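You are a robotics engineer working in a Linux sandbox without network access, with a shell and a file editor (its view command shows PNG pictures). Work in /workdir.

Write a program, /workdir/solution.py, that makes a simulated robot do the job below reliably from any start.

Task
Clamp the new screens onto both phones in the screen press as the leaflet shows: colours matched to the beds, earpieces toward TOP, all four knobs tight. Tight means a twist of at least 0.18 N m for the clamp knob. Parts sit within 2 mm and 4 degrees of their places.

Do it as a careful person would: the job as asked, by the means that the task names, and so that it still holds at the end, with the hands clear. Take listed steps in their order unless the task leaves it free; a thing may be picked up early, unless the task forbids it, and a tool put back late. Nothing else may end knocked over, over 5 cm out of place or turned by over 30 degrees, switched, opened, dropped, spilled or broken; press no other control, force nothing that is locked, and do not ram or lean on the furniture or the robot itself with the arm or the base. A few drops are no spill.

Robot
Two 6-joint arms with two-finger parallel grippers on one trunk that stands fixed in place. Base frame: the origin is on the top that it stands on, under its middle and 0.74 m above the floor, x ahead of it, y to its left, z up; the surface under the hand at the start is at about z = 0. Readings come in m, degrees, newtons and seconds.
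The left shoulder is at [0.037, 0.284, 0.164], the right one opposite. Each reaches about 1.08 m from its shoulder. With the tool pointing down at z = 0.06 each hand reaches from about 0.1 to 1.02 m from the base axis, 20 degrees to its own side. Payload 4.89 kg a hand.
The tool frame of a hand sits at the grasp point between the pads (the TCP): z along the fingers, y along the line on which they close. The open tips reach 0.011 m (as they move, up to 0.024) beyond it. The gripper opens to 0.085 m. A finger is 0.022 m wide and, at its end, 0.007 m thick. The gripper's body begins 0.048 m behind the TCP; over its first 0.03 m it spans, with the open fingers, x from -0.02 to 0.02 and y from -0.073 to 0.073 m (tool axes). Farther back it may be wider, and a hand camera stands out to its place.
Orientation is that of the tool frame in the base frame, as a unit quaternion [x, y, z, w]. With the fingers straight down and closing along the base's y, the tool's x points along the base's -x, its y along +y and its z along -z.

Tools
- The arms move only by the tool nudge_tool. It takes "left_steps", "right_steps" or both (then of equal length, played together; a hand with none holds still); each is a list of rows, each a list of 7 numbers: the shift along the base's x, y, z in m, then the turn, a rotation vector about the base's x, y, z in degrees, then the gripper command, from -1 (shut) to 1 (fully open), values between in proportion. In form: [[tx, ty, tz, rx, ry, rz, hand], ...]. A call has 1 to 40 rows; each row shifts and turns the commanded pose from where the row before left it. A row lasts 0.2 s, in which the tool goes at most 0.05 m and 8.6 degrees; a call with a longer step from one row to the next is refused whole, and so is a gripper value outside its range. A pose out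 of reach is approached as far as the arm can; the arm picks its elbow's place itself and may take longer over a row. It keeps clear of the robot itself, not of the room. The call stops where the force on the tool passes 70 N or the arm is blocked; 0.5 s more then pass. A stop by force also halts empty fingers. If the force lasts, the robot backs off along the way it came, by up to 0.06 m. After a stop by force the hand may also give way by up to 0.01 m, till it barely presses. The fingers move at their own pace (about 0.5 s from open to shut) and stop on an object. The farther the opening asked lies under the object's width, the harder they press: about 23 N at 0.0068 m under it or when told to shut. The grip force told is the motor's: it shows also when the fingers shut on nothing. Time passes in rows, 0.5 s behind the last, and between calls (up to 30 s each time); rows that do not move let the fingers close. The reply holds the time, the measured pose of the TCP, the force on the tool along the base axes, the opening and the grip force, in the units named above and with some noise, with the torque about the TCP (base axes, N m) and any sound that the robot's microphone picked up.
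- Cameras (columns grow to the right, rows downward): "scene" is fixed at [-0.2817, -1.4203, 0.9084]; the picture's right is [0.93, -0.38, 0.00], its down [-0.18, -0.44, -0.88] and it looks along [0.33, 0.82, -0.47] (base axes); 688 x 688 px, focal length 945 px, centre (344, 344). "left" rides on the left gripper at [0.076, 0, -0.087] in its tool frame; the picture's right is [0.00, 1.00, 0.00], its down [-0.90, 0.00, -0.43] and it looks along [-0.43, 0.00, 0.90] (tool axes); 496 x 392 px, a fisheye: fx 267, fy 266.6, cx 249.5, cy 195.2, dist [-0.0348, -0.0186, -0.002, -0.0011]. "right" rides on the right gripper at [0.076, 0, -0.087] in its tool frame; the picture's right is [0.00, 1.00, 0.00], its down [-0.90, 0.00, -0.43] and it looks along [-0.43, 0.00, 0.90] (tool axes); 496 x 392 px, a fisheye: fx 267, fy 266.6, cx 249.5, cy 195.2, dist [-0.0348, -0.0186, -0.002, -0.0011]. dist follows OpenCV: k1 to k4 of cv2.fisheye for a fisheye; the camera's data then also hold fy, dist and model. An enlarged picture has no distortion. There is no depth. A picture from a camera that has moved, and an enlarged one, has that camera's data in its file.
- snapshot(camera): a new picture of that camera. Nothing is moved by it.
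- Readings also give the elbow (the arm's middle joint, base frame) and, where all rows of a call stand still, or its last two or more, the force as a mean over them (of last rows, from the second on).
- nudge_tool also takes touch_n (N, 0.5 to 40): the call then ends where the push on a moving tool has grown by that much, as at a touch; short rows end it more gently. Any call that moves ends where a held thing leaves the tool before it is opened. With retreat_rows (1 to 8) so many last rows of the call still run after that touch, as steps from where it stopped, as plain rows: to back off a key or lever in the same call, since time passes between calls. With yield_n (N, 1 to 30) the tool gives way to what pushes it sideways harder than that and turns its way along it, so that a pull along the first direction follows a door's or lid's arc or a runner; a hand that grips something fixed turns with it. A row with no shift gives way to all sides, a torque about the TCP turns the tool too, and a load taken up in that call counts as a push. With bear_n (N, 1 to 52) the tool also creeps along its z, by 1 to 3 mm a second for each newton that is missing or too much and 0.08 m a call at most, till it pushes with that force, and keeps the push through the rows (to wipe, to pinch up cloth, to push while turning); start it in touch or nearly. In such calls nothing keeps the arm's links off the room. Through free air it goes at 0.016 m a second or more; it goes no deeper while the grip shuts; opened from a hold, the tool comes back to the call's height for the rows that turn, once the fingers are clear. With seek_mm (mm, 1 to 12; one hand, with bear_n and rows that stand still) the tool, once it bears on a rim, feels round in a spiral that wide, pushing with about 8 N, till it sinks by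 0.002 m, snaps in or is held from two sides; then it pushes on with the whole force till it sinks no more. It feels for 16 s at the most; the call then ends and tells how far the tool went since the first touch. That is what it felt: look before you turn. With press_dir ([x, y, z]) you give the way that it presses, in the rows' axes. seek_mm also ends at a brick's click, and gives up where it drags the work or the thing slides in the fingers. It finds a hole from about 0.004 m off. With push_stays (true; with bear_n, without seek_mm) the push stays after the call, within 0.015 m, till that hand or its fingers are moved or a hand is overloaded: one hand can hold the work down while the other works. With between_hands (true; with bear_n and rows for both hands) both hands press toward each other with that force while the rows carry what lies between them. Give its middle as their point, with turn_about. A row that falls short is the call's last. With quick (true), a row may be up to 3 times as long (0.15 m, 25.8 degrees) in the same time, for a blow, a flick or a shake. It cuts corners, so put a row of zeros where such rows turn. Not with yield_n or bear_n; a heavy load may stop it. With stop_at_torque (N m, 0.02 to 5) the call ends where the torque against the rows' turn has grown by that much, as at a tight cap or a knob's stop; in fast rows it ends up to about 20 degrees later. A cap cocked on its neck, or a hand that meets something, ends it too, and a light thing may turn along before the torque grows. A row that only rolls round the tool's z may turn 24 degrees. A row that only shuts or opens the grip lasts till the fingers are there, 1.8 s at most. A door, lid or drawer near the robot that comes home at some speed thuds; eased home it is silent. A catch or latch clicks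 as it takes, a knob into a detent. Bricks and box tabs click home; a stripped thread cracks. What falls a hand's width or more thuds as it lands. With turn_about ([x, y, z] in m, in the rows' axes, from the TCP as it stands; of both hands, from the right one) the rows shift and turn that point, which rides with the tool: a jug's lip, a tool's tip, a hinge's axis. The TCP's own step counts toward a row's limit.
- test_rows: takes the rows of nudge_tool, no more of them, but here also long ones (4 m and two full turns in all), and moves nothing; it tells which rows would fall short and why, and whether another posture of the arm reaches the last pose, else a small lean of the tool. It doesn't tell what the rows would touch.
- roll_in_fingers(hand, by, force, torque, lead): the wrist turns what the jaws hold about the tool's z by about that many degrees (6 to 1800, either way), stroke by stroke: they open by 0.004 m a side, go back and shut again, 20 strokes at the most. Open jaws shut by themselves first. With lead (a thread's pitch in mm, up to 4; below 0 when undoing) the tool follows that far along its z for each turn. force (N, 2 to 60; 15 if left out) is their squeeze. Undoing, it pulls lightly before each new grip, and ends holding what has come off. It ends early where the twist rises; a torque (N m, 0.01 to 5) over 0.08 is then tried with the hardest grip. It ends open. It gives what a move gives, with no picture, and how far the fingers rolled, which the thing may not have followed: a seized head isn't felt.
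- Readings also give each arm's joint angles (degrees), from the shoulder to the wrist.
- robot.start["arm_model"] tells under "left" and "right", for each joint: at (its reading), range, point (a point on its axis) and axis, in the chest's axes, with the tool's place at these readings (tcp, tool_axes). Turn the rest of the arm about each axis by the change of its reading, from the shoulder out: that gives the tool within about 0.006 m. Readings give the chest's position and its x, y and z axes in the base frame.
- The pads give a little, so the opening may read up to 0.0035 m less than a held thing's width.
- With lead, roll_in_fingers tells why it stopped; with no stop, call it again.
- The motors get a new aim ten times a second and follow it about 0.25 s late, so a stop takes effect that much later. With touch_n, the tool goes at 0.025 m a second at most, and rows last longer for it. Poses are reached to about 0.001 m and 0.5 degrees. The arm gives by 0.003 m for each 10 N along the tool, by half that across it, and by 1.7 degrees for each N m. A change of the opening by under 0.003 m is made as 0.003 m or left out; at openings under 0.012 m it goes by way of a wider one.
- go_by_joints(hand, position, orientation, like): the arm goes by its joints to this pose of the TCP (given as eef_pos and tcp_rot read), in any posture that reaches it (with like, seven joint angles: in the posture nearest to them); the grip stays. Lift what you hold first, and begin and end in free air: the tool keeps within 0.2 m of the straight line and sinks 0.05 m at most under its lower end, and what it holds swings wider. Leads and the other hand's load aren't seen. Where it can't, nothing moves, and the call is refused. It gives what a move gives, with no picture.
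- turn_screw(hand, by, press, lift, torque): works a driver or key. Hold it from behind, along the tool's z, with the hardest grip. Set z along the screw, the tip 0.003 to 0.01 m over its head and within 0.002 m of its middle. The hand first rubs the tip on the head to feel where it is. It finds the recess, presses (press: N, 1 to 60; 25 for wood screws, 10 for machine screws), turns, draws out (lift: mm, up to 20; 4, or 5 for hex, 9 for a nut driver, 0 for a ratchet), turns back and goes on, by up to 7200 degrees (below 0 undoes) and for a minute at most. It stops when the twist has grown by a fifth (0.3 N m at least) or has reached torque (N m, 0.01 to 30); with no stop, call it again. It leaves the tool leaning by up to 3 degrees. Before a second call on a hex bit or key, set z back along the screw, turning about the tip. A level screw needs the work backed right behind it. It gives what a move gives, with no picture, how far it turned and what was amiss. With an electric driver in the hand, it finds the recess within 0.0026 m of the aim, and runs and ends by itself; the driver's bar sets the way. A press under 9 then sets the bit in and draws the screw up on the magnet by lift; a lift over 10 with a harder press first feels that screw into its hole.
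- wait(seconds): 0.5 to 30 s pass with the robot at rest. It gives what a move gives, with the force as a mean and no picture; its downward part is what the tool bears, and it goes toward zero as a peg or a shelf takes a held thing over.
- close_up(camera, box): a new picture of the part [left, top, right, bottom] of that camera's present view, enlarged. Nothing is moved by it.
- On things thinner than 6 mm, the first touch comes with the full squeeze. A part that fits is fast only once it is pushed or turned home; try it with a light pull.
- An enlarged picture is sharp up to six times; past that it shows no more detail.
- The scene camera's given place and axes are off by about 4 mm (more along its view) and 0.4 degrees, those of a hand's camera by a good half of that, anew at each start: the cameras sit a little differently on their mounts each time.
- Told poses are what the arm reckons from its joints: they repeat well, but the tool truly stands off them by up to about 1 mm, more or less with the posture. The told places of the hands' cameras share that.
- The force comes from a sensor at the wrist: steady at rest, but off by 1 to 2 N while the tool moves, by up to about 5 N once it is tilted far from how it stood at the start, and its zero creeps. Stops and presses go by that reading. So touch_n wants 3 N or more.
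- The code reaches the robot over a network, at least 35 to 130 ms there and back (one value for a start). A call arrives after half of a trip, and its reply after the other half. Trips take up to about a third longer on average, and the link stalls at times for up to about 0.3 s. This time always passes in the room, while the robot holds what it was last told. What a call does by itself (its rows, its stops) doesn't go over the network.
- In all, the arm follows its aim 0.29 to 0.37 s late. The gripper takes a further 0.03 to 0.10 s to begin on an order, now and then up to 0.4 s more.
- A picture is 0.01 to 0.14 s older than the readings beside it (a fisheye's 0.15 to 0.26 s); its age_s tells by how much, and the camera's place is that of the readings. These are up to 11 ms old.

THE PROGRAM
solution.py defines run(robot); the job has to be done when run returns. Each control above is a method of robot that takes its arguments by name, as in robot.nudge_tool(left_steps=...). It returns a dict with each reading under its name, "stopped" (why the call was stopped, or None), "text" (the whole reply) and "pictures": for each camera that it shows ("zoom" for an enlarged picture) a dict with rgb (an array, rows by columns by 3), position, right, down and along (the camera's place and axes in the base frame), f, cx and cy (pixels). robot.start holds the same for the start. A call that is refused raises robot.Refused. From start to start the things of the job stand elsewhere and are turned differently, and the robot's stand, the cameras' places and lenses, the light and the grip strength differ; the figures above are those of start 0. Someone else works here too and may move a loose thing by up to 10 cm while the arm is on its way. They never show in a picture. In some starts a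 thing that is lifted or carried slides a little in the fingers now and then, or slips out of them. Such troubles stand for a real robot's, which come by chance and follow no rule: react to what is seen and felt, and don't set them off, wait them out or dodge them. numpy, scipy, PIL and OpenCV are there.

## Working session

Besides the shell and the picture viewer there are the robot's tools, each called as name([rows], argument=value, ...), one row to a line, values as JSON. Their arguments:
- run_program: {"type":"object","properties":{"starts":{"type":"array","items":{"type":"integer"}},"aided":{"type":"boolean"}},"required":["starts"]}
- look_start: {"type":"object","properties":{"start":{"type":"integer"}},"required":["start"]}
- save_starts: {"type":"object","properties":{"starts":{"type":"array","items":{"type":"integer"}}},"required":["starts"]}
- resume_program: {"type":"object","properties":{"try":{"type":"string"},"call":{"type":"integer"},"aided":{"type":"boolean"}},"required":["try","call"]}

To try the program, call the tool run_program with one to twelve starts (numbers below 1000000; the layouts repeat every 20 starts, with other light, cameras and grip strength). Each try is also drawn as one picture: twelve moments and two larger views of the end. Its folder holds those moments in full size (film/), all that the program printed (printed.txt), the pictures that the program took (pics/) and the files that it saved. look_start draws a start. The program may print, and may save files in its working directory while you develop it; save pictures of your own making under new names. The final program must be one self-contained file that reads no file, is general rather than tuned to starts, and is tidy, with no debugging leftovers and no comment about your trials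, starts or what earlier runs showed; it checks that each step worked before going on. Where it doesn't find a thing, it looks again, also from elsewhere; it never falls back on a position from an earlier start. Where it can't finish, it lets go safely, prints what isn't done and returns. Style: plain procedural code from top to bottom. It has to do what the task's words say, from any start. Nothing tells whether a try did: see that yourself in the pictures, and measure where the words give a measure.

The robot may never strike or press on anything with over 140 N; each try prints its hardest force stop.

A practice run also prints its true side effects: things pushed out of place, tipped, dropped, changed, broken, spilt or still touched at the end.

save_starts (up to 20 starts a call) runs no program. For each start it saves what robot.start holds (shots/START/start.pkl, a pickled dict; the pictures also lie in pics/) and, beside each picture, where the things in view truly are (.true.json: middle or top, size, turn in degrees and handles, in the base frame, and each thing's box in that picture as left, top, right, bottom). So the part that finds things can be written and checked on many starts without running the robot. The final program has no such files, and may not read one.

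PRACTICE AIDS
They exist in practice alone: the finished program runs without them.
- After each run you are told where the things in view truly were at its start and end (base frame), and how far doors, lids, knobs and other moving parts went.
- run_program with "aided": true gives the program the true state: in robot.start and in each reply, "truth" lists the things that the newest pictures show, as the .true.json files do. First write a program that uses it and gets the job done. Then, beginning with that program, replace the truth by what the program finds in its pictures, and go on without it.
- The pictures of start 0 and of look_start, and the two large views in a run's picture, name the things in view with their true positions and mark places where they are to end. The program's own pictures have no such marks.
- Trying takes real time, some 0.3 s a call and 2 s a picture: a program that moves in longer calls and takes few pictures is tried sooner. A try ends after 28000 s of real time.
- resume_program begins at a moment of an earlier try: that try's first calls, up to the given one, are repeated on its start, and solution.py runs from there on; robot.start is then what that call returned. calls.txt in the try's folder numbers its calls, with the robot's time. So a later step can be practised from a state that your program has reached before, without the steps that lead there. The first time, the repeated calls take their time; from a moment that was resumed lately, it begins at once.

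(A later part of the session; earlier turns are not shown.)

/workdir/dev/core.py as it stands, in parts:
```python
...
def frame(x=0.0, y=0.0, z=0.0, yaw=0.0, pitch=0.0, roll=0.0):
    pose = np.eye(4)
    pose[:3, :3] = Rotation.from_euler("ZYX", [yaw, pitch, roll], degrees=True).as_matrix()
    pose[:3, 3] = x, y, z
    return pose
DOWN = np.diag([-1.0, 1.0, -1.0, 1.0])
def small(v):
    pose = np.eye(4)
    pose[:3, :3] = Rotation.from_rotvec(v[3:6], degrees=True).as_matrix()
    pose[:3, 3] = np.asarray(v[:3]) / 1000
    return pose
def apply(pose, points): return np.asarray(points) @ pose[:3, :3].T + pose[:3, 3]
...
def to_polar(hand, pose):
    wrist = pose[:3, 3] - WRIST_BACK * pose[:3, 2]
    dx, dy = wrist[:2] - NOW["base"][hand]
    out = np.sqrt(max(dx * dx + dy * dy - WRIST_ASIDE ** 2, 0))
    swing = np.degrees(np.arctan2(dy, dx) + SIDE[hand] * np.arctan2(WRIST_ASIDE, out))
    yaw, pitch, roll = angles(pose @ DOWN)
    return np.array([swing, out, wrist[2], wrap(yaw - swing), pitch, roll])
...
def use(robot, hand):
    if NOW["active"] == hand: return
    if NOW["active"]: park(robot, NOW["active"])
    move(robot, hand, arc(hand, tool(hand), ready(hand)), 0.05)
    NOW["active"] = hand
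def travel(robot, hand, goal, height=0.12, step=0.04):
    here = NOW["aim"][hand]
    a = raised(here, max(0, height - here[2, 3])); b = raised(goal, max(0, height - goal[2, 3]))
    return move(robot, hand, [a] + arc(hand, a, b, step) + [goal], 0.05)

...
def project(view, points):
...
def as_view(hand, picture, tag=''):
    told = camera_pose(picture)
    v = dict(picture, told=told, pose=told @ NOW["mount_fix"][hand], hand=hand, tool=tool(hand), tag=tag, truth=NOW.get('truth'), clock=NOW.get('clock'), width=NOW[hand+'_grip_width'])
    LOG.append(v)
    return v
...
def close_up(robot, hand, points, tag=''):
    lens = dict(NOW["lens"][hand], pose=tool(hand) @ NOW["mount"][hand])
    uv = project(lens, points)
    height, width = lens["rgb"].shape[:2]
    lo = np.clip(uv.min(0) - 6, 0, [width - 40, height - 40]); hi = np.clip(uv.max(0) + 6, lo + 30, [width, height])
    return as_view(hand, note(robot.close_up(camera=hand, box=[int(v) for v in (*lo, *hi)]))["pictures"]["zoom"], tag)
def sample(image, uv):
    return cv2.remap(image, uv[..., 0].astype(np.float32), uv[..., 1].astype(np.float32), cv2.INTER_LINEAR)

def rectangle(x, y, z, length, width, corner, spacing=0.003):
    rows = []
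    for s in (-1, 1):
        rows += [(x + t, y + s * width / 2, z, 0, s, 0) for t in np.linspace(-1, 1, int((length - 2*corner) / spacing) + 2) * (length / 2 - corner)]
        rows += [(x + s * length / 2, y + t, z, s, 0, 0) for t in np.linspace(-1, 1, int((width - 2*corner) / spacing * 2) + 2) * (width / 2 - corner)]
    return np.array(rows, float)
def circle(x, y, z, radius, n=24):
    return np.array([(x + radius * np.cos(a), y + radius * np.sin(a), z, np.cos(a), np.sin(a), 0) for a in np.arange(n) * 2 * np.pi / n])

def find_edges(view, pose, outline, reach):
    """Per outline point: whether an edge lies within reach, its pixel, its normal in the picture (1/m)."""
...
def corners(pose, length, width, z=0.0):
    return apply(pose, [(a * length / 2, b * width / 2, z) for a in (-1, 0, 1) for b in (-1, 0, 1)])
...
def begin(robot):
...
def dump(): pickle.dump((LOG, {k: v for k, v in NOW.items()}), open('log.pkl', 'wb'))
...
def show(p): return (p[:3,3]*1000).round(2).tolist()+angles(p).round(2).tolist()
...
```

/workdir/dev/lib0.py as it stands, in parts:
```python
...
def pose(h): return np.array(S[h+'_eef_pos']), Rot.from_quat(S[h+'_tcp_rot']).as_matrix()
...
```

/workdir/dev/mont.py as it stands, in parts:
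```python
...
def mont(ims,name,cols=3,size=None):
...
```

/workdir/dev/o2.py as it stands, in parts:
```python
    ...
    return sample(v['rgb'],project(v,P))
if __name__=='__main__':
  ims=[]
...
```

View /workdir/pics/a.png

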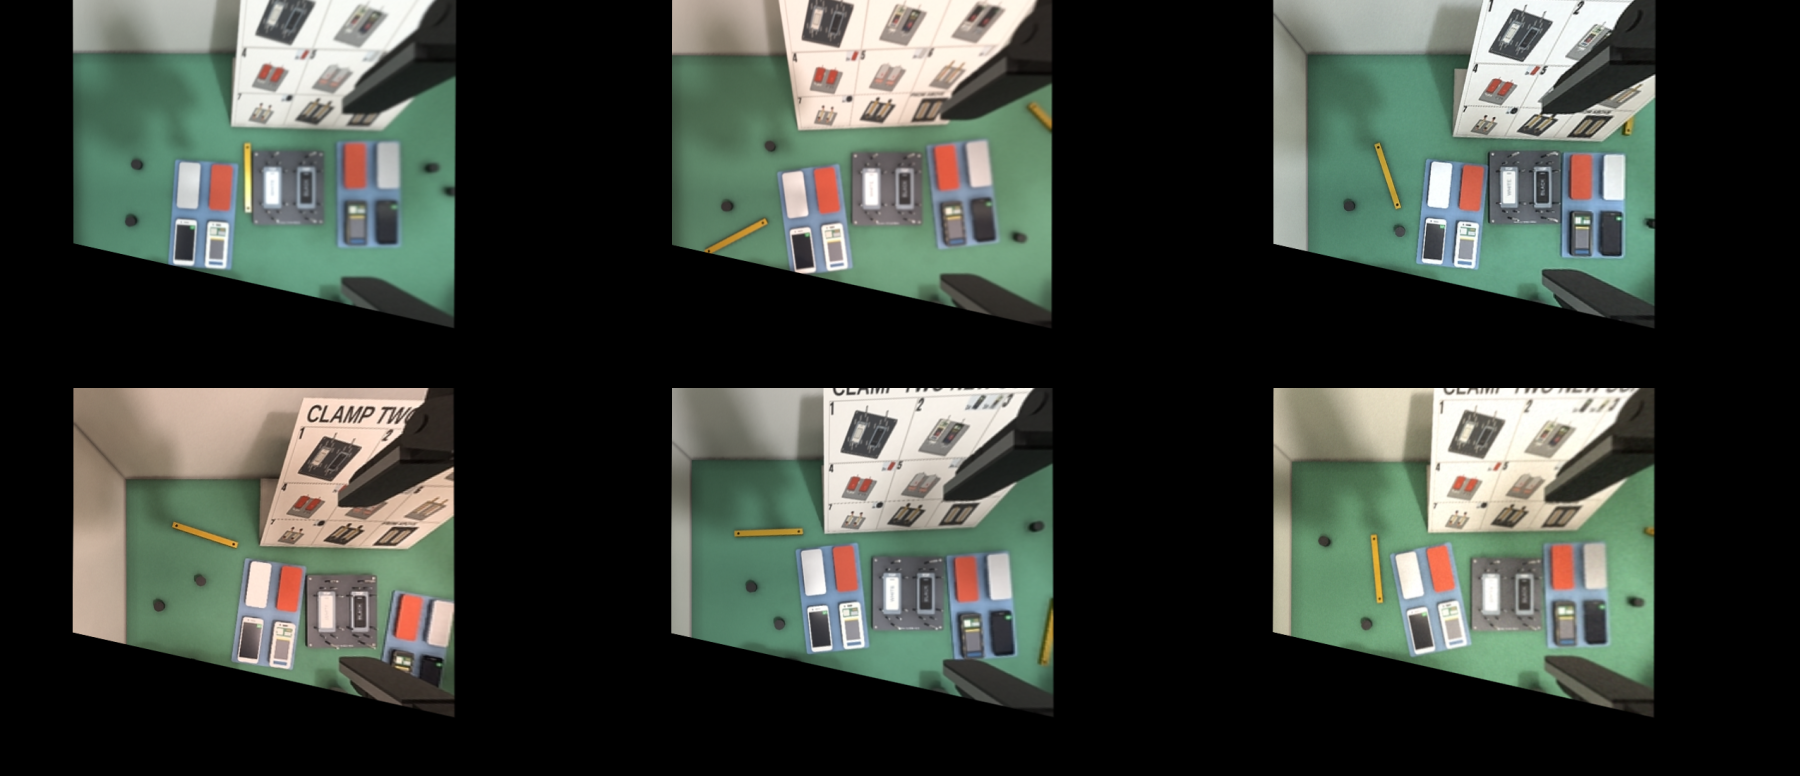

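```bash
cd /workdir; cat > dev/m1.py <<'E'
import pickle,sys,glob,numpy as np,cv2
sys.path.insert(0,'dev'); from mont import mont
from core import *
def fit2(view, pose, outline, free, reaches):
    x=np.zeros(len(free))
    def P(x):
        v=np.zeros(6); v[free]=x; return pose@small(v)
    for reach in reaches:
        good, uv, n = find_edges(view, P(x), outline, reach)
        def misfit(x): return 1000 * ((project(view, apply(P(x), outline[:, :3])) - uv) * n).sum(1)[good]
        x = least_squares(misfit, x, loss="cauchy", f_scale=reach * 200).x
    return P(x)
def orth(v,pose,L,W,res):
    X,Y=np.meshgrid(np.arange(-L,L,res),np.arange(W,-W,-res))
    o=sample(v['rgb'],project(v,apply(pose,np.stack([X,Y,0*X],-1)))).copy()
    for x in np.arange(-round(L,2),L,0.01):
        c=int(round((x+L)/res)); cv2.line(o,(c,0),(c,12),(255,0,255),1); cv2.putText(o,'%d'%round(x*1000),(c-8,24),0,0.35,(255,255,0),1)
    for y in np.arange(-round(W,2),W,0.01):
        r=int(round((W-y)/res)); cv2.line(o,(0,r),(12,r),(255,0,255),1); cv2.putText(o,'%d'%round(y*1000),(14,r+4),0,0.35,(255,255,0),1)
    return o
if __name__=='__main__':
  L,N=pickle.load(open('runs/007_start1/log.pkl','rb'))
  H=[v for v in L if v['tag']=='hover']
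  ims=[]
  for v,(x,y,yaw,th) in zip(H,[(0.209,0.281,7,0.008),(0.271,-0.049,6,0.008),(0.198,0.368,7,0.003),(0.281,-0.137,6,0.003)]):
    p=fit2(v,frame(x,y,0.011+th,yaw),rectangle(0,0,0,0.124,0.057,0.009),[0,1,5],(0.002,0.001))
    ims.append(orth(v,p,0.07,0.035,0.0002))
  v=[v for v in L if v['tag']=='calib'][-1]; v['pose']=v['told']@N['mount_fix']['right']
  ims.append(orth(v,N['press']['right']@frame(0,0.046,0.016),0.07,0.035,0.0002))
  ims.append(orth(v,N['press']['right']@frame(0,-0.046,0.016),0.07,0.035,0.0002))
  mont(ims,'a',2)
  L,N=pickle.load(open('runs/011_start1/log.pkl','rb'))
  v=L[0]; p=fit2(v,frame(0.539,-0.342,0.01,44),rectangle(0,0,0,0.19,0.016,0.003),[0,1,5],(0.003,0.002,0.001))
  print(show(p))
  for vv in L[:2]:
    for r in (0.0038,0.004,0.0042):
      good,uv,n=find_edges(vv,p,circle(-0.084,0,0,r),0.001); res=((project(vv,apply(p,circle(-0.084,0,0,r)[:,:3]))-uv)*n).sum(1)
    print(np.round(res*1000,2))
  ims=[orth(L[1],p@frame(-0.08),0.025,0.025,0.0001)]
  for v in L[8:11]:
    p=fit2(L[10],frame(0.402,-0.374,0.02),circle(0,0,0,0.0138),[0,1],(0.003,0.002,0.001))
    ims.append(orth(v,p,0.025,0.025,0.0001))
  mont(ims,'b',4,400)
E
python3 dev/m1.py
cat dev/core.py > solution.py; cat >> solution.py <<'E'
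def run(robot):
    begin(robot)
    for h,spots in (('left',((0.36,0.34),(0.34,0.10))),('right',((0.36,-0.27),(0.34,0.0)))):
        use(robot,h)
        tw=[-135,-45,45,135]
        for x,y in spots:
            swing=to_polar(h,frame(x,y,0.42)@DOWN)[0]
            for t in tw:
                r=travel(robot,h,frame(x,y,0.42,swing+t)@DOWN,0.3,0.05)
                close_up(robot,h,corners(frame(x,y,0,swing+t)@frame(0.095),0.5,0.5),'survey')
            tw=tw[::-1]
    dump()
E
```

```text
[539.29, -341.94, 10.0, 44.54, 0.0, 0.0]
[ 0.45  0.3   0.15  0.05 -0.15 -0.3  -0.5  -0.6  -0.7  -0.8  -0.85 -0.85
 -0.75 -0.75 -0.65 -0.6  -0.35 -0.2  -0.05  0.1   0.3   0.4   0.5   0.45]
[ 0.55  0.45  0.35  0.25  0.05 -0.15 -0.35 -0.45 -0.6  -0.7  -0.8  -0.8
 -0.75 -0.8  -0.75 -0.65 -0.45 -0.3  -0.1   0.1   0.25  0.4   0.5   0.55]
```

View /workdir/pics/a.png

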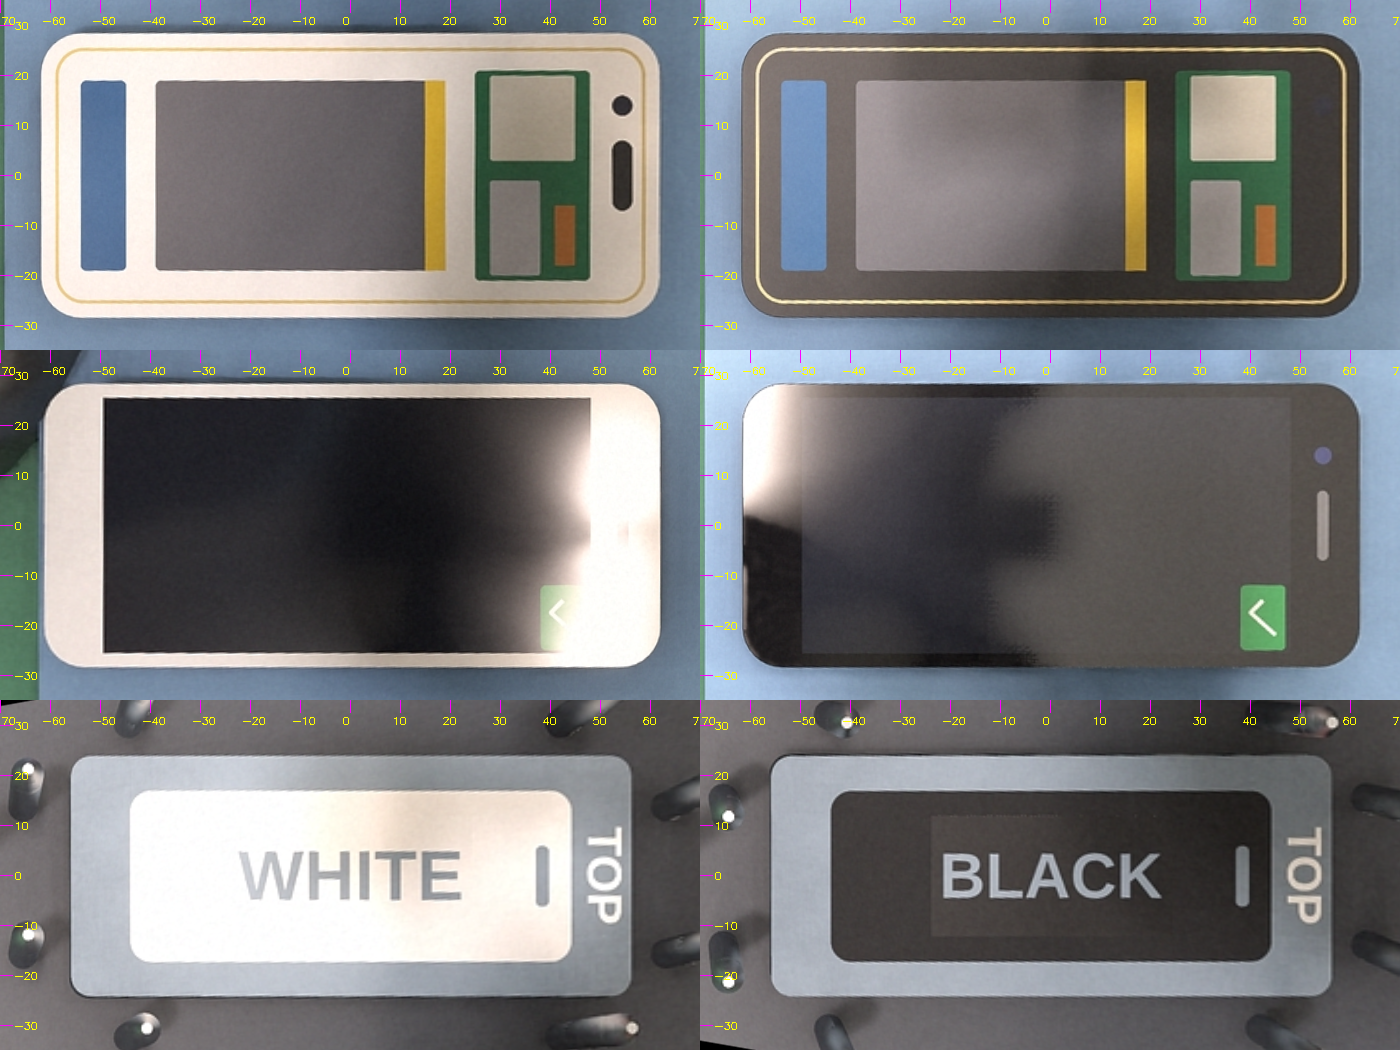

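View /workdir/pics/b.png

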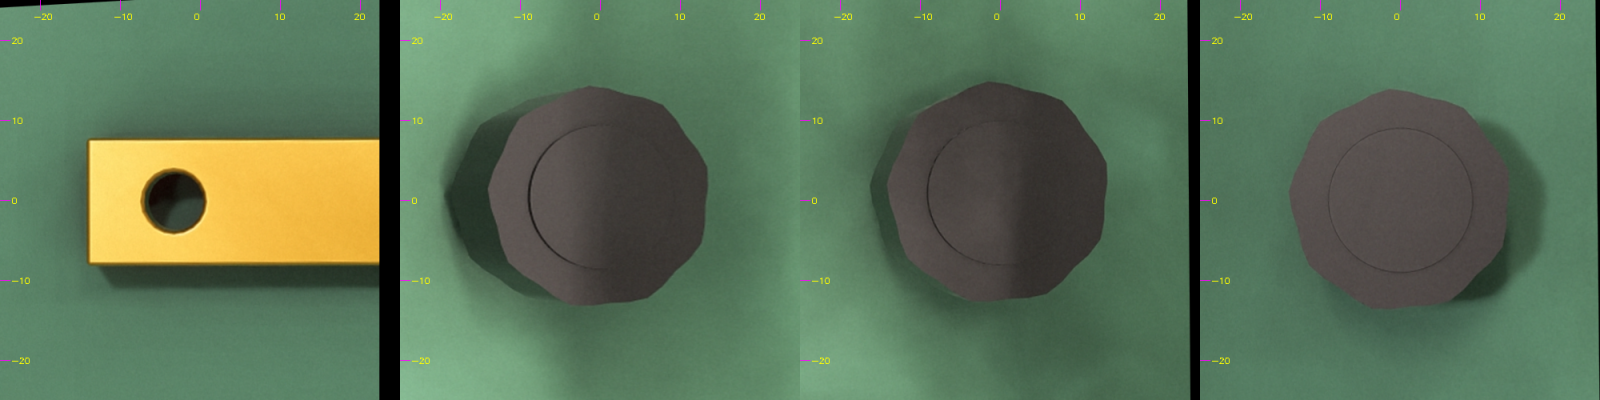

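run_program(starts=[30,31,32,33,34,35,36,37,38,39], aided=true)

```text
start 30: the program ran to its end; ended at 90 s after 37 calls; force stops 0; side effects: none; picture: runs/014_start30/film.png
truly, at the start (base frame, m): white phone body middle [0.266, 0.304, 0.015], turned -91.0 degrees; white phone screen middle [0.267, 0.392, 0.012], turned -91.0 degrees; rubber pad middle [0.422, 0.302, 0.013], turned -91.0 degrees; pressure plate middle [0.423, 0.39, 0.014], turned -91.0 degrees; clamp bar middle [0.157, 0.544, 0.005], turned 119.0 degrees; black phone body middle [0.212, -0.035, 0.015], turned -106.0 degrees; black phone screen middle [0.188, -0.12, 0.012], turned -106.0 degrees; rubber pad middle [0.362, -0.078, 0.013], turned -106.0 degrees; pressure plate middle [0.338, -0.162, 0.014], turned -106.0 degrees; clamp bar middle [0.518, -0.29, 0.005], turned -166.0 degrees; clamp knob middle [0.283, 0.534, 0.01], turned -88.0 degrees; clamp knob middle [0.495, 0.539, 0.01], turned 61.0 degrees; clamp knob middle [0.323, -0.367, 0.01], turned 168.0 degrees; clamp knob middle [0.367, -0.298, 0.01], turned -134.0 degrees; press leaflet middle [0.62, 0.168, 0.133], turned -88.0 degrees; ribbed screen rest middle [0.345, 0.347, 0.006], turned -91.0 degrees
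truly, at the end (base frame, m): white phone body middle [0.266, 0.304, 0.015], turned -91.0 degrees; white phone screen middle [0.267, 0.392, 0.012], turned -91.0 degrees; rubber pad middle [0.422, 0.302, 0.013], turned -91.0 degrees; pressure plate middle [0.423, 0.39, 0.014], turned -91.0 degrees; clamp bar middle [0.157, 0.544, 0.005], turned 119.0 degrees; black phone body middle [0.212, -0.035, 0.015], turned -106.0 degrees; black phone screen middle [0.188, -0.12, 0.012], turned -106.0 degrees; rubber pad middle [0.362, -0.078, 0.013], turned -106.0 degrees; pressure plate middle [0.338, -0.162, 0.014], turned -106.0 degrees; clamp bar middle [0.518, -0.29, 0.005], turned -166.0 degrees; clamp knob middle [0.283, 0.534, 0.01], turned -88.0 degrees; clamp knob middle [0.495, 0.539, 0.01], turned 61.0 degrees; clamp knob middle [0.323, -0.367, 0.01], turned 168.0 degrees; clamp knob middle [0.367, -0.298, 0.01], turned -134.0 degrees; ribbed screen rest middle [0.275, -0.099, 0.006], turned -106.0 degrees

start 31: the program ran to its end; ended at 88 s after 37 calls; force stops 0; side effects: none; picture: runs/014_start31/film.png
truly, at the start (base frame, m): white phone body middle [0.228, 0.302, 0.015], turned -84.0 degrees; white phone screen middle [0.22, 0.39, 0.012], turned -84.0 degrees; rubber pad middle [0.384, 0.318, 0.013], turned -84.0 degrees; pressure plate middle [0.375, 0.406, 0.014], turned -84.0 degrees; clamp bar middle [0.285, 0.588, 0.005], turned -151.0 degrees; black phone body middle [0.233, -0.077, 0.015], turned -77.0 degrees; black phone screen middle [0.252, -0.163, 0.012], turned -77.0 degrees; rubber pad middle [0.385, -0.044, 0.013], turned -77.0 degrees; pressure plate middle [0.404, -0.13, 0.014], turned -77.0 degrees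; clamp bar middle [0.51, -0.354, 0.005], turned -117.0 degrees; clamp knob middle [0.495, 0.513, 0.01], turned 62.0 degrees; clamp knob middle [0.379, 0.546, 0.01], turned -142.0 degrees; clamp knob middle [0.44, -0.256, 0.01], turned 74.0 degrees; clamp knob middle [0.381, -0.349, 0.01], turned 12.0 degrees; press leaflet middle [0.637, 0.237, 0.133], turned -88.0 degrees; ribbed screen rest middle [0.302, 0.354, 0.006], turned -84.0 degrees
truly, at the end (base frame, m): white phone body middle [0.228, 0.302, 0.015], turned -84.0 degrees; white phone screen middle [0.22, 0.39, 0.012], turned -84.0 degrees; rubber pad middle [0.384, 0.318, 0.013], turned -84.0 degrees; pressure plate middle [0.375, 0.406, 0.014], turned -84.0 degrees; clamp bar middle [0.285, 0.588, 0.005], turned -151.0 degrees; black phone body middle [0.233, -0.077, 0.015], turned -77.0 degrees; black phone screen middle [0.252, -0.163, 0.012], turned -77.0 degrees; rubber pad middle [0.385, -0.044, 0.013], turned -77.0 degrees; pressure plate middle [0.404, -0.13, 0.014], turned -77.0 degrees; clamp bar middle [0.51, -0.354, 0.005], turned -117.0 degrees; clamp knob middle [0.495, 0.513, 0.01], turned 62.0 degrees; clamp knob middle [0.379, 0.546, 0.01], turned -142.0 degrees; clamp knob middle [0.44, -0.256, 0.01], turned 74.0 degrees; clamp knob middle [0.381, -0.349, 0.01], turned 12.0 degrees; ribbed screen rest middle [0.318, -0.103, 0.006], turned -77.0 degrees

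start 32: the program ran to its end; ended at 89 s after 37 calls; force stops 0; side effects: none; picture: runs/014_start32/film.png
truly, at the start (base frame, m): white phone body middle [0.133, 0.197, 0.015], turned -82.0 degrees; white phone screen middle [0.121, 0.284, 0.012], turned -82.0 degrees; rubber pad middle [0.288, 0.219, 0.013], turned -82.0 degrees; pressure plate middle [0.275, 0.306, 0.014], turned -82.0 degrees; clamp bar middle [0.256, 0.526, 0.005], turned -152.0 degrees; black phone body middle [0.127, -0.142, 0.015], turned -84.0 degrees; black phone screen middle [0.136, -0.23, 0.012], turned -84.0 degrees; rubber pad middle [0.282, -0.126, 0.013], turned -84.0 degrees; pressure plate middle [0.291, -0.214, 0.014], turned -84.0 degrees; clamp bar middle [0.219, -0.469, 0.005], turned 99.0 degrees; clamp knob middle [0.473, 0.409, 0.01], turned 153.0 degrees; clamp knob middle [0.145, 0.516, 0.01], turned 10.0 degrees; clamp knob middle [0.407, -0.248, 0.01], turned -57.0 degrees; clamp knob middle [-0.001, -0.251, 0.01], turned -157.0 degrees; press leaflet middle [0.491, 0.027, 0.133], turned -92.0 degrees; ribbed screen rest middle [0.204, 0.251, 0.006], turned -82.0 degrees
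truly, at the end (base frame, m): white phone body middle [0.133, 0.197, 0.015], turned -82.0 degrees; white phone screen middle [0.121, 0.284, 0.012], turned -82.0 degrees; rubber pad middle [0.288, 0.219, 0.013], turned -82.0 degrees; pressure plate middle [0.275, 0.306, 0.014], turned -82.0 degrees; clamp bar middle [0.256, 0.526, 0.005], turned -152.0 degrees; black phone body middle [0.127, -0.142, 0.015], turned -84.0 degrees; black phone screen middle [0.136, -0.23, 0.012], turned -84.0 degrees; rubber pad middle [0.282, -0.126, 0.013], turned -84.0 degrees; pressure plate middle [0.291, -0.214, 0.014], turned -84.0 degrees; clamp bar middle [0.219, -0.469, 0.005], turned 99.0 degrees; clamp knob middle [0.473, 0.409, 0.01], turned 153.0 degrees; clamp knob middle [0.145, 0.516, 0.01], turned 10.0 degrees; clamp knob middle [0.407, -0.248, 0.01], turned -57.0 degrees; clamp knob middle [-0.001, -0.251, 0.01], turned -157.0 degrees; press leaflet middle [0.491, 0.027, 0.133], turned -92.0 degrees

start 33: the program ran to its end; ended at 90 s after 37 calls; force stops 0; side effects: none; picture: runs/014_start33/film.png
truly, at the start (base frame, m): white phone body middle [0.292, 0.321, 0.015], turned -92.0 degrees; white phone screen middle [0.295, 0.409, 0.012], turned -92.0 degrees; rubber pad middle [0.447, 0.315, 0.013], turned -92.0 degrees; pressure plate middle [0.451, 0.403, 0.014], turned -92.0 degrees; clamp bar middle [0.585, 0.513, 0.005], turned -155.0 degrees; black phone body middle [0.161, -0.03, 0.015], turned -90.0 degrees; black phone screen middle [0.161, -0.118, 0.012], turned -90.0 degrees; rubber pad middle [0.317, -0.031, 0.013], turned -90.0 degrees; pressure plate middle [0.317, -0.119, 0.014], turned -90.0 degrees;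 clamp bar middle [0.532, -0.244, 0.005], turned 68.0 degrees; clamp knob middle [0.175, 0.469, 0.01], turned 158.0 degrees; clamp knob middle [0.319, 0.559, 0.01], turned 2.0 degrees; clamp knob middle [0.368, -0.249, 0.01], turned -16.0 degrees; clamp knob middle [0.275, -0.237, 0.01], turned 171.0 degrees; press leaflet middle [0.638, 0.138, 0.133], turned -89.0 degrees; ribbed screen rest middle [0.239, -0.075, 0.006], turned -90.0 degrees
truly, at the end (base frame, m): white phone body middle [0.292, 0.321, 0.015], turned -92.0 degrees; white phone screen middle [0.295, 0.409, 0.012], turned -92.0 degrees; rubber pad middle [0.447, 0.315, 0.013], turned -92.0 degrees; pressure plate middle [0.451, 0.403, 0.014], turned -92.0 degrees; clamp bar middle [0.585, 0.513, 0.005], turned -155.0 degrees; black phone body middle [0.161, -0.03, 0.015], turned -90.0 degrees; black phone screen middle [0.161, -0.118, 0.012], turned -90.0 degrees; rubber pad middle [0.317, -0.031, 0.013], turned -90.0 degrees; pressure plate middle [0.317, -0.119, 0.014], turned -90.0 degrees; clamp bar middle [0.532, -0.244, 0.005], turned 68.0 degrees; clamp knob middle [0.175, 0.469, 0.01], turned 158.0 degrees; clamp knob middle [0.319, 0.559, 0.01], turned 2.0 degrees; clamp knob middle [0.368, -0.249, 0.01], turned -16.0 degrees; clamp knob middle [0.275, -0.237, 0.01], turned 171.0 degrees; ribbed screen rest middle [0.239, -0.075, 0.006], turned -90.0 degrees

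start 34: the program ran to its end; ended at 89 s after 37 calls; force stops 0; side effects: none; picture: runs/014_start34/film.png
truly, at the start (base frame, m): white phone body middle [0.233, 0.292, 0.015], turned -92.0 degrees; white phone screen middle [0.236, 0.38, 0.012], turned -92.0 degrees; rubber pad middle [0.389, 0.286, 0.013], turned -92.0 degrees; pressure plate middle [0.392, 0.374, 0.014], turned -92.0 degrees; clamp bar middle [0.482, 0.479, 0.005], turned -91.0 degrees; black phone body middle [0.266, -0.054, 0.015], turned -88.0 degrees; black phone screen middle [0.269, -0.142, 0.012], turned -88.0 degrees; rubber pad middle [0.422, -0.048, 0.013], turned -88.0 degrees; pressure plate middle [0.425, -0.136, 0.014], turned -88.0 degrees; clamp bar middle [0.312, -0.326, 0.005], turned 38.0 degrees; clamp knob middle [0.444, 0.597, 0.01], turned -177.0 degrees; clamp knob middle [0.346, 0.562, 0.01], turned -32.0 degrees; clamp knob middle [0.41, -0.363, 0.01], turned -6.0 degrees; clamp knob middle [0.487, 0.038, 0.01], turned -157.0 degrees; press leaflet middle [0.629, 0.196, 0.133], turned -90.0 degrees; red phone middle [0.396, -0.58, 0.029], turned -90.0 degrees
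truly, at the end (base frame, m): white phone body middle [0.233, 0.292, 0.015], turned -92.0 degrees; white phone screen middle [0.236, 0.38, 0.012], turned -92.0 degrees; rubber pad middle [0.389, 0.286, 0.013], turned -92.0 degrees; pressure plate middle [0.392, 0.374, 0.014], turned -92.0 degrees; clamp bar middle [0.482, 0.479, 0.005], turned -91.0 degrees; black phone body middle [0.266, -0.054, 0.015], turned -88.0 degrees; black phone screen middle [0.269, -0.142, 0.012], turned -88.0 degrees; rubber pad middle [0.422, -0.048, 0.013], turned -88.0 degrees; pressure plate middle [0.425, -0.136, 0.014], turned -88.0 degrees; clamp bar middle [0.312, -0.326, 0.005], turned 38.0 degrees; clamp knob middle [0.444, 0.597, 0.01], turned -177.0 degrees; clamp knob middle [0.346, 0.562, 0.01], turned -32.0 degrees; clamp knob middle [0.41, -0.363, 0.01], turned -6.0 degrees; clamp knob middle [0.487, 0.038, 0.01], turned -157.0 degrees; ribbed screen rest middle [0.346, -0.095, 0.006], turned -88.0 degrees

start 35: the program ran to its end; ended at 89 s after 37 calls; force stops 0; side effects: none; picture: runs/014_start35/film.png
truly, at the start (base frame, m): white phone body middle [0.235, 0.304, 0.015], turned -83.0 degrees; white phone screen middle [0.225, 0.392, 0.012], turned -83.0 degrees; rubber pad middle [0.39, 0.322, 0.013], turned -83.0 degrees; pressure plate middle [0.38, 0.409, 0.014], turned -83.0 degrees; clamp bar middle [0.473, 0.631, 0.005], turned 109.0 degrees; black phone body middle [0.246, -0.037, 0.015], turned -92.0 degrees; black phone screen middle [0.242, -0.125, 0.012], turned -92.0 degrees; rubber pad middle [0.401, -0.044, 0.013], turned -92.0 degrees; pressure plate middle [0.398, -0.132, 0.014], turned -92.0 degrees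; clamp bar middle [0.314, -0.28, 0.005], turned -93.0 degrees; clamp knob middle [0.37, 0.515, 0.01], turned -67.0 degrees; clamp knob middle [0.629, 0.459, 0.01], turned -156.0 degrees; clamp knob middle [0.656, -0.232, 0.01], turned -172.0 degrees; clamp knob middle [0.456, -0.285, 0.01], turned 31.0 degrees; press leaflet middle [0.627, 0.172, 0.133], turned -90.0 degrees; ribbed screen rest middle [0.308, 0.357, 0.006], turned -83.0 degrees
truly, at the end (base frame, m): white phone body middle [0.235, 0.304, 0.015], turned -83.0 degrees; white phone screen middle [0.225, 0.392, 0.012], turned -83.0 degrees; rubber pad middle [0.39, 0.322, 0.013], turned -83.0 degrees; pressure plate middle [0.38, 0.409, 0.014], turned -83.0 degrees; clamp bar middle [0.473, 0.631, 0.005], turned 109.0 degrees; black phone body middle [0.246, -0.037, 0.015], turned -92.0 degrees; black phone screen middle [0.242, -0.125, 0.012], turned -92.0 degrees; rubber pad middle [0.401, -0.044, 0.013], turned -92.0 degrees; pressure plate middle [0.398, -0.132, 0.014], turned -92.0 degrees; clamp bar middle [0.314, -0.28, 0.005], turned -93.0 degrees; clamp knob middle [0.37, 0.515, 0.01], turned -67.0 degrees; clamp knob middle [0.629, 0.459, 0.01], turned -156.0 degrees; clamp knob middle [0.656, -0.232, 0.01], turned -172.0 degrees; clamp knob middle [0.456, -0.285, 0.01], turned 31.0 degrees; ribbed screen rest middle [0.322, -0.085, 0.006], turned -92.0 degrees

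start 36: the program ran to its end; ended at 89 s after 37 calls; force stops 0; side effects: none; picture: runs/014_start36/film.png
truly, at the start (base frame, m): white phone body middle [0.265, 0.327, 0.015], turned -103.0 degrees; white phone screen middle [0.286, 0.412, 0.012], turned -103.0 degrees; rubber pad middle [0.417, 0.29, 0.013], turned -103.0 degrees; pressure plate middle [0.437, 0.376, 0.014], turned -103.0 degrees; clamp bar middle [0.412, 0.51, 0.005], turned -88.0 degrees; black phone body middle [0.219, -0.032, 0.015], turned -89.0 degrees; black phone screen middle [0.222, -0.12, 0.012], turned -89.0 degrees; rubber pad middle [0.375, -0.028, 0.013], turned -89.0 degrees; pressure plate middle [0.378, -0.116, 0.014], turned -89.0 degrees; clamp bar middle [0.417, -0.246, 0.005], turned 121.0 degrees; clamp knob middle [0.51, 0.643, 0.01], turned 158.0 degrees; clamp knob middle [0.309, 0.637, 0.01], turned 134.0 degrees; clamp knob middle [0.194, -0.338, 0.01], turned -133.0 degrees; clamp knob middle [0.443, -0.383, 0.01], turned 69.0 degrees; press leaflet middle [0.639, 0.06, 0.133], turned -92.0 degrees; ribbed screen rest middle [0.351, 0.351, 0.006], turned -103.0 degrees
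truly, at the end (base frame, m): white phone body middle [0.265, 0.327, 0.015], turned -103.0 degrees; white phone screen middle [0.286, 0.412, 0.012], turned -103.0 degrees; rubber pad middle [0.417, 0.29, 0.013], turned -103.0 degrees; pressure plate middle [0.437, 0.376, 0.014], turned -103.0 degrees; clamp bar middle [0.412, 0.51, 0.005], turned -88.0 degrees; black phone body middle [0.219, -0.032, 0.015], turned -89.0 degrees; black phone screen middle [0.222, -0.12, 0.012], turned -89.0 degrees; rubber pad middle [0.375, -0.028, 0.013], turned -89.0 degrees; pressure plate middle [0.378, -0.116, 0.014], turned -89.0 degrees; clamp bar middle [0.417, -0.246, 0.005], turned 121.0 degrees; clamp knob middle [0.51, 0.643, 0.01], turned 158.0 degrees; clamp knob middle [0.309, 0.637, 0.01], turned 134.0 degrees; clamp knob middle [0.194, -0.338, 0.01], turned -133.0 degrees; clamp knob middle [0.443, -0.383, 0.01], turned 69.0 degrees; ribbed screen rest middle [0.299, -0.074, 0.006], turned -89.0 degrees; press leaflet middle [0.639, 0.06, 0.133], turned -92.0 degrees

start 37: the program ran to its end; ended at 92 s after 37 calls; force stops 0; side effects: none; picture: runs/014_start37/film.png
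truly, at the start (base frame, m): white phone body middle [0.217, 0.303, 0.015], turned -84.0 degrees; white phone screen middle [0.207, 0.391, 0.012], turned -84.0 degrees; rubber pad middle [0.372, 0.32, 0.013], turned -84.0 degrees; pressure plate middle [0.362, 0.408, 0.014], turned -84.0 degrees; clamp bar middle [0.365, 0.517, 0.005], turned -91.0 degrees; black phone body middle [0.263, -0.068, 0.015], turned -75.0 degrees; black phone screen middle [0.285, -0.153, 0.012], turned -75.0 degrees; rubber pad middle [0.414, -0.029, 0.013], turned -75.0 degrees; pressure plate middle [0.436, -0.114, 0.014], turned -75.0 degrees; clamp bar middle [0.281, -0.318, 0.005], turned -130.0 degrees; clamp knob middle [0.264, 0.624, 0.01], turned 106.0 degrees; clamp knob middle [0.497, 0.491, 0.01], turned 93.0 degrees; clamp knob middle [0.623, -0.164, 0.01], turned -95.0 degrees; clamp knob middle [0.497, -0.295, 0.01], turned -167.0 degrees; press leaflet middle [0.649, 0.122, 0.133], turned -91.0 degrees; ribbed screen rest middle [0.35, -0.091, 0.006], turned -75.0 degrees
truly, at the end (base frame, m): white phone body middle [0.217, 0.303, 0.015], turned -84.0 degrees; white phone screen middle [0.207, 0.391, 0.012], turned -84.0 degrees; rubber pad middle [0.372, 0.32, 0.013], turned -84.0 degrees; pressure plate middle [0.362, 0.408, 0.014], turned -84.0 degrees; clamp bar middle [0.365, 0.517, 0.005], turned -91.0 degrees; black phone body middle [0.263, -0.068, 0.015], turned -75.0 degrees; black phone screen middle [0.285, -0.153, 0.012], turned -75.0 degrees; rubber pad middle [0.414, -0.029, 0.013], turned -75.0 degrees; pressure plate middle [0.436, -0.114, 0.014], turned -75.0 degrees; clamp bar middle [0.281, -0.318, 0.005], turned -130.0 degrees; clamp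 knob middle [0.264, 0.624, 0.01], turned 106.0 degrees; clamp knob middle [0.497, 0.491, 0.01], turned 93.0 degrees; clamp knob middle [0.623, -0.164, 0.01], turned -95.0 degrees; clamp knob middle [0.497, -0.295, 0.01], turned -167.0 degrees; ribbed screen rest middle [0.35, -0.091, 0.006], turned -75.0 degrees

start 38: the program ran to its end; ended at 90 s after 37 calls; force stops 0; side effects: none; picture: runs/014_start38/film.png
truly, at the start (base frame, m): white phone body middle [0.216, 0.274, 0.015], turned -95.0 degrees; white phone screen middle [0.223, 0.361, 0.012], turned -95.0 degrees; rubber pad middle [0.371, 0.261, 0.013], turned -95.0 degrees; pressure plate middle [0.378, 0.349, 0.014], turned -95.0 degrees; clamp bar middle [0.341, 0.608, 0.005], turned -119.0 degrees; black phone body middle [0.207, -0.076, 0.015], turned -86.0 degrees; black phone screen middle [0.213, -0.164, 0.012], turned -86.0 degrees; rubber pad middle [0.363, -0.066, 0.013], turned -86.0 degrees; pressure plate middle [0.368, -0.154, 0.014], turned -86.0 degrees; clamp bar middle [0.411, -0.249, 0.005], turned -88.0 degrees; clamp knob middle [0.519, 0.393, 0.01], turned -105.0 degrees; clamp knob middle [0.356, 0.509, 0.01], turned 64.0 degrees; clamp knob middle [0.235, -0.304, 0.01], turned -61.0 degrees; clamp knob middle [0.449, -0.349, 0.01], turned 169.0 degrees; press leaflet middle [0.587, 0.119, 0.133], turned -93.0 degrees; ribbed screen rest middle [0.297, 0.311, 0.006], turned -95.0 degrees
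truly, at the end (base frame, m): white phone body middle [0.216, 0.274, 0.015], turned -95.0 degrees; white phone screen middle [0.223, 0.361, 0.012], turned -95.0 degrees; rubber pad middle [0.371, 0.261, 0.013], turned -95.0 degrees; pressure plate middle [0.378, 0.349, 0.014], turned -95.0 degrees; clamp bar middle [0.341, 0.608, 0.005], turned -119.0 degrees; black phone body middle [0.207, -0.076, 0.015], turned -86.0 degrees; black phone screen middle [0.213, -0.164, 0.012], turned -86.0 degrees; rubber pad middle [0.363, -0.066, 0.013], turned -86.0 degrees; pressure plate middle [0.368, -0.154, 0.014], turned -86.0 degrees; clamp bar middle [0.411, -0.249, 0.005], turned -88.0 degrees; clamp knob middle [0.519, 0.393, 0.01], turned -105.0 degrees; clamp knob middle [0.356, 0.509, 0.01], turned 64.0 degrees; clamp knob middle [0.235, -0.304, 0.01], turned -61.0 degrees; clamp knob middle [0.449, -0.349, 0.01], turned 169.0 degrees; press leaflet middle [0.587, 0.119, 0.133], turned -93.0 degrees; ribbed screen rest middle [0.288, -0.115, 0.006], turned -86.0 degrees

start 39: the program ran to its end; ended at 80 s after 37 calls; force stops 0; side effects: none; picture: runs/014_start39/film.png
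truly, at the start (base frame, m): white phone body middle [0.281, 0.122, 0.015], turned -95.0 degrees; white phone screen middle [0.289, 0.21, 0.012], turned -95.0 degrees; rubber pad middle [0.436, 0.109, 0.013], turned -95.0 degrees; pressure plate middle [0.444, 0.196, 0.014], turned -95.0 degrees; clamp bar middle [0.445, 0.377, 0.005], turned 169.0 degrees; black phone body middle [0.226, -0.283, 0.015], turned -77.0 degrees; black phone screen middle [0.246, -0.369, 0.012], turned -77.0 degrees; rubber pad middle [0.378, -0.248, 0.013], turned -77.0 degrees; pressure plate middle [0.398, -0.334, 0.014], turned -77.0 degrees; clamp bar middle [0.471, -0.538, 0.005], turned -174.0 degrees; clamp knob middle [0.343, 0.448, 0.01], turned -61.0 degrees; clamp knob middle [0.136, 0.309, 0.01], turned -124.0 degrees; clamp knob middle [0.55, -0.446, 0.01], turned -98.0 degrees; clamp knob middle [0.307, -0.528, 0.01], turned -29.0 degrees; press leaflet middle [0.636, -0.085, 0.133], turned -90.0 degrees; ribbed screen rest middle [0.362, 0.159, 0.006], turned -95.0 degrees
truly, at the end (base frame, m): white phone body middle [0.281, 0.122, 0.015], turned -95.0 degrees; white phone screen middle [0.289, 0.21, 0.012], turned -95.0 degrees; rubber pad middle [0.436, 0.109, 0.013], turned -95.0 degrees; pressure plate middle [0.444, 0.196, 0.014], turned -95.0 degrees; clamp bar middle [0.445, 0.377, 0.005], turned 169.0 degrees; black phone body middle [0.226, -0.283, 0.015], turned -77.0 degrees; black phone screen middle [0.246, -0.369, 0.012], turned -77.0 degrees; rubber pad middle [0.378, -0.248, 0.013], turned -77.0 degrees; pressure plate middle [0.398, -0.334, 0.014], turned -77.0 degrees; clamp bar middle [0.471, -0.538, 0.005], turned -174.0 degrees; clamp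 knob middle [0.343, 0.448, 0.01], turned -61.0 degrees; clamp knob middle [0.136, 0.309, 0.01], turned -124.0 degrees; clamp knob middle [0.55, -0.446, 0.01], turned -98.0 degrees; clamp knob middle [0.307, -0.528, 0.01], turned -29.0 degrees; ribbed screen rest middle [0.362, 0.159, 0.006], turned -95.0 degrees
STOPPED stopped in row 5 (left hand): the arm was blocked; the commanded pose is now the measured one
STOPPED stopped in row 4 (left hand): the arm was blocked; the commanded pose is now the measured one
STOPPED stopped in row 4 (left hand): the arm was blocked; the commanded pose is now the measured one
STOPPED stopped in row 22 (left hand): the arm was blocked (forearm on something outside); the commanded pose is now the measured one
```

```bash
cd /workdir; python3 -c "
import pickle,sys
sys.path.insert(0,'dev'); from mont import mont
L,N=pickle.load(open('runs/014_start32/log.pkl','rb'))
print([(v['f']) for v in L])
mont([v['rgb'] for v in L],'a',6,300)
"
```

```text
[377.5, 376.3, 378.2, 377.5, 376.3, 374.4, 376.3, 376.3, 377.5, 375.6, 375.6, 374.4, 377.5, 375.6, 375.6, 374.4]
```

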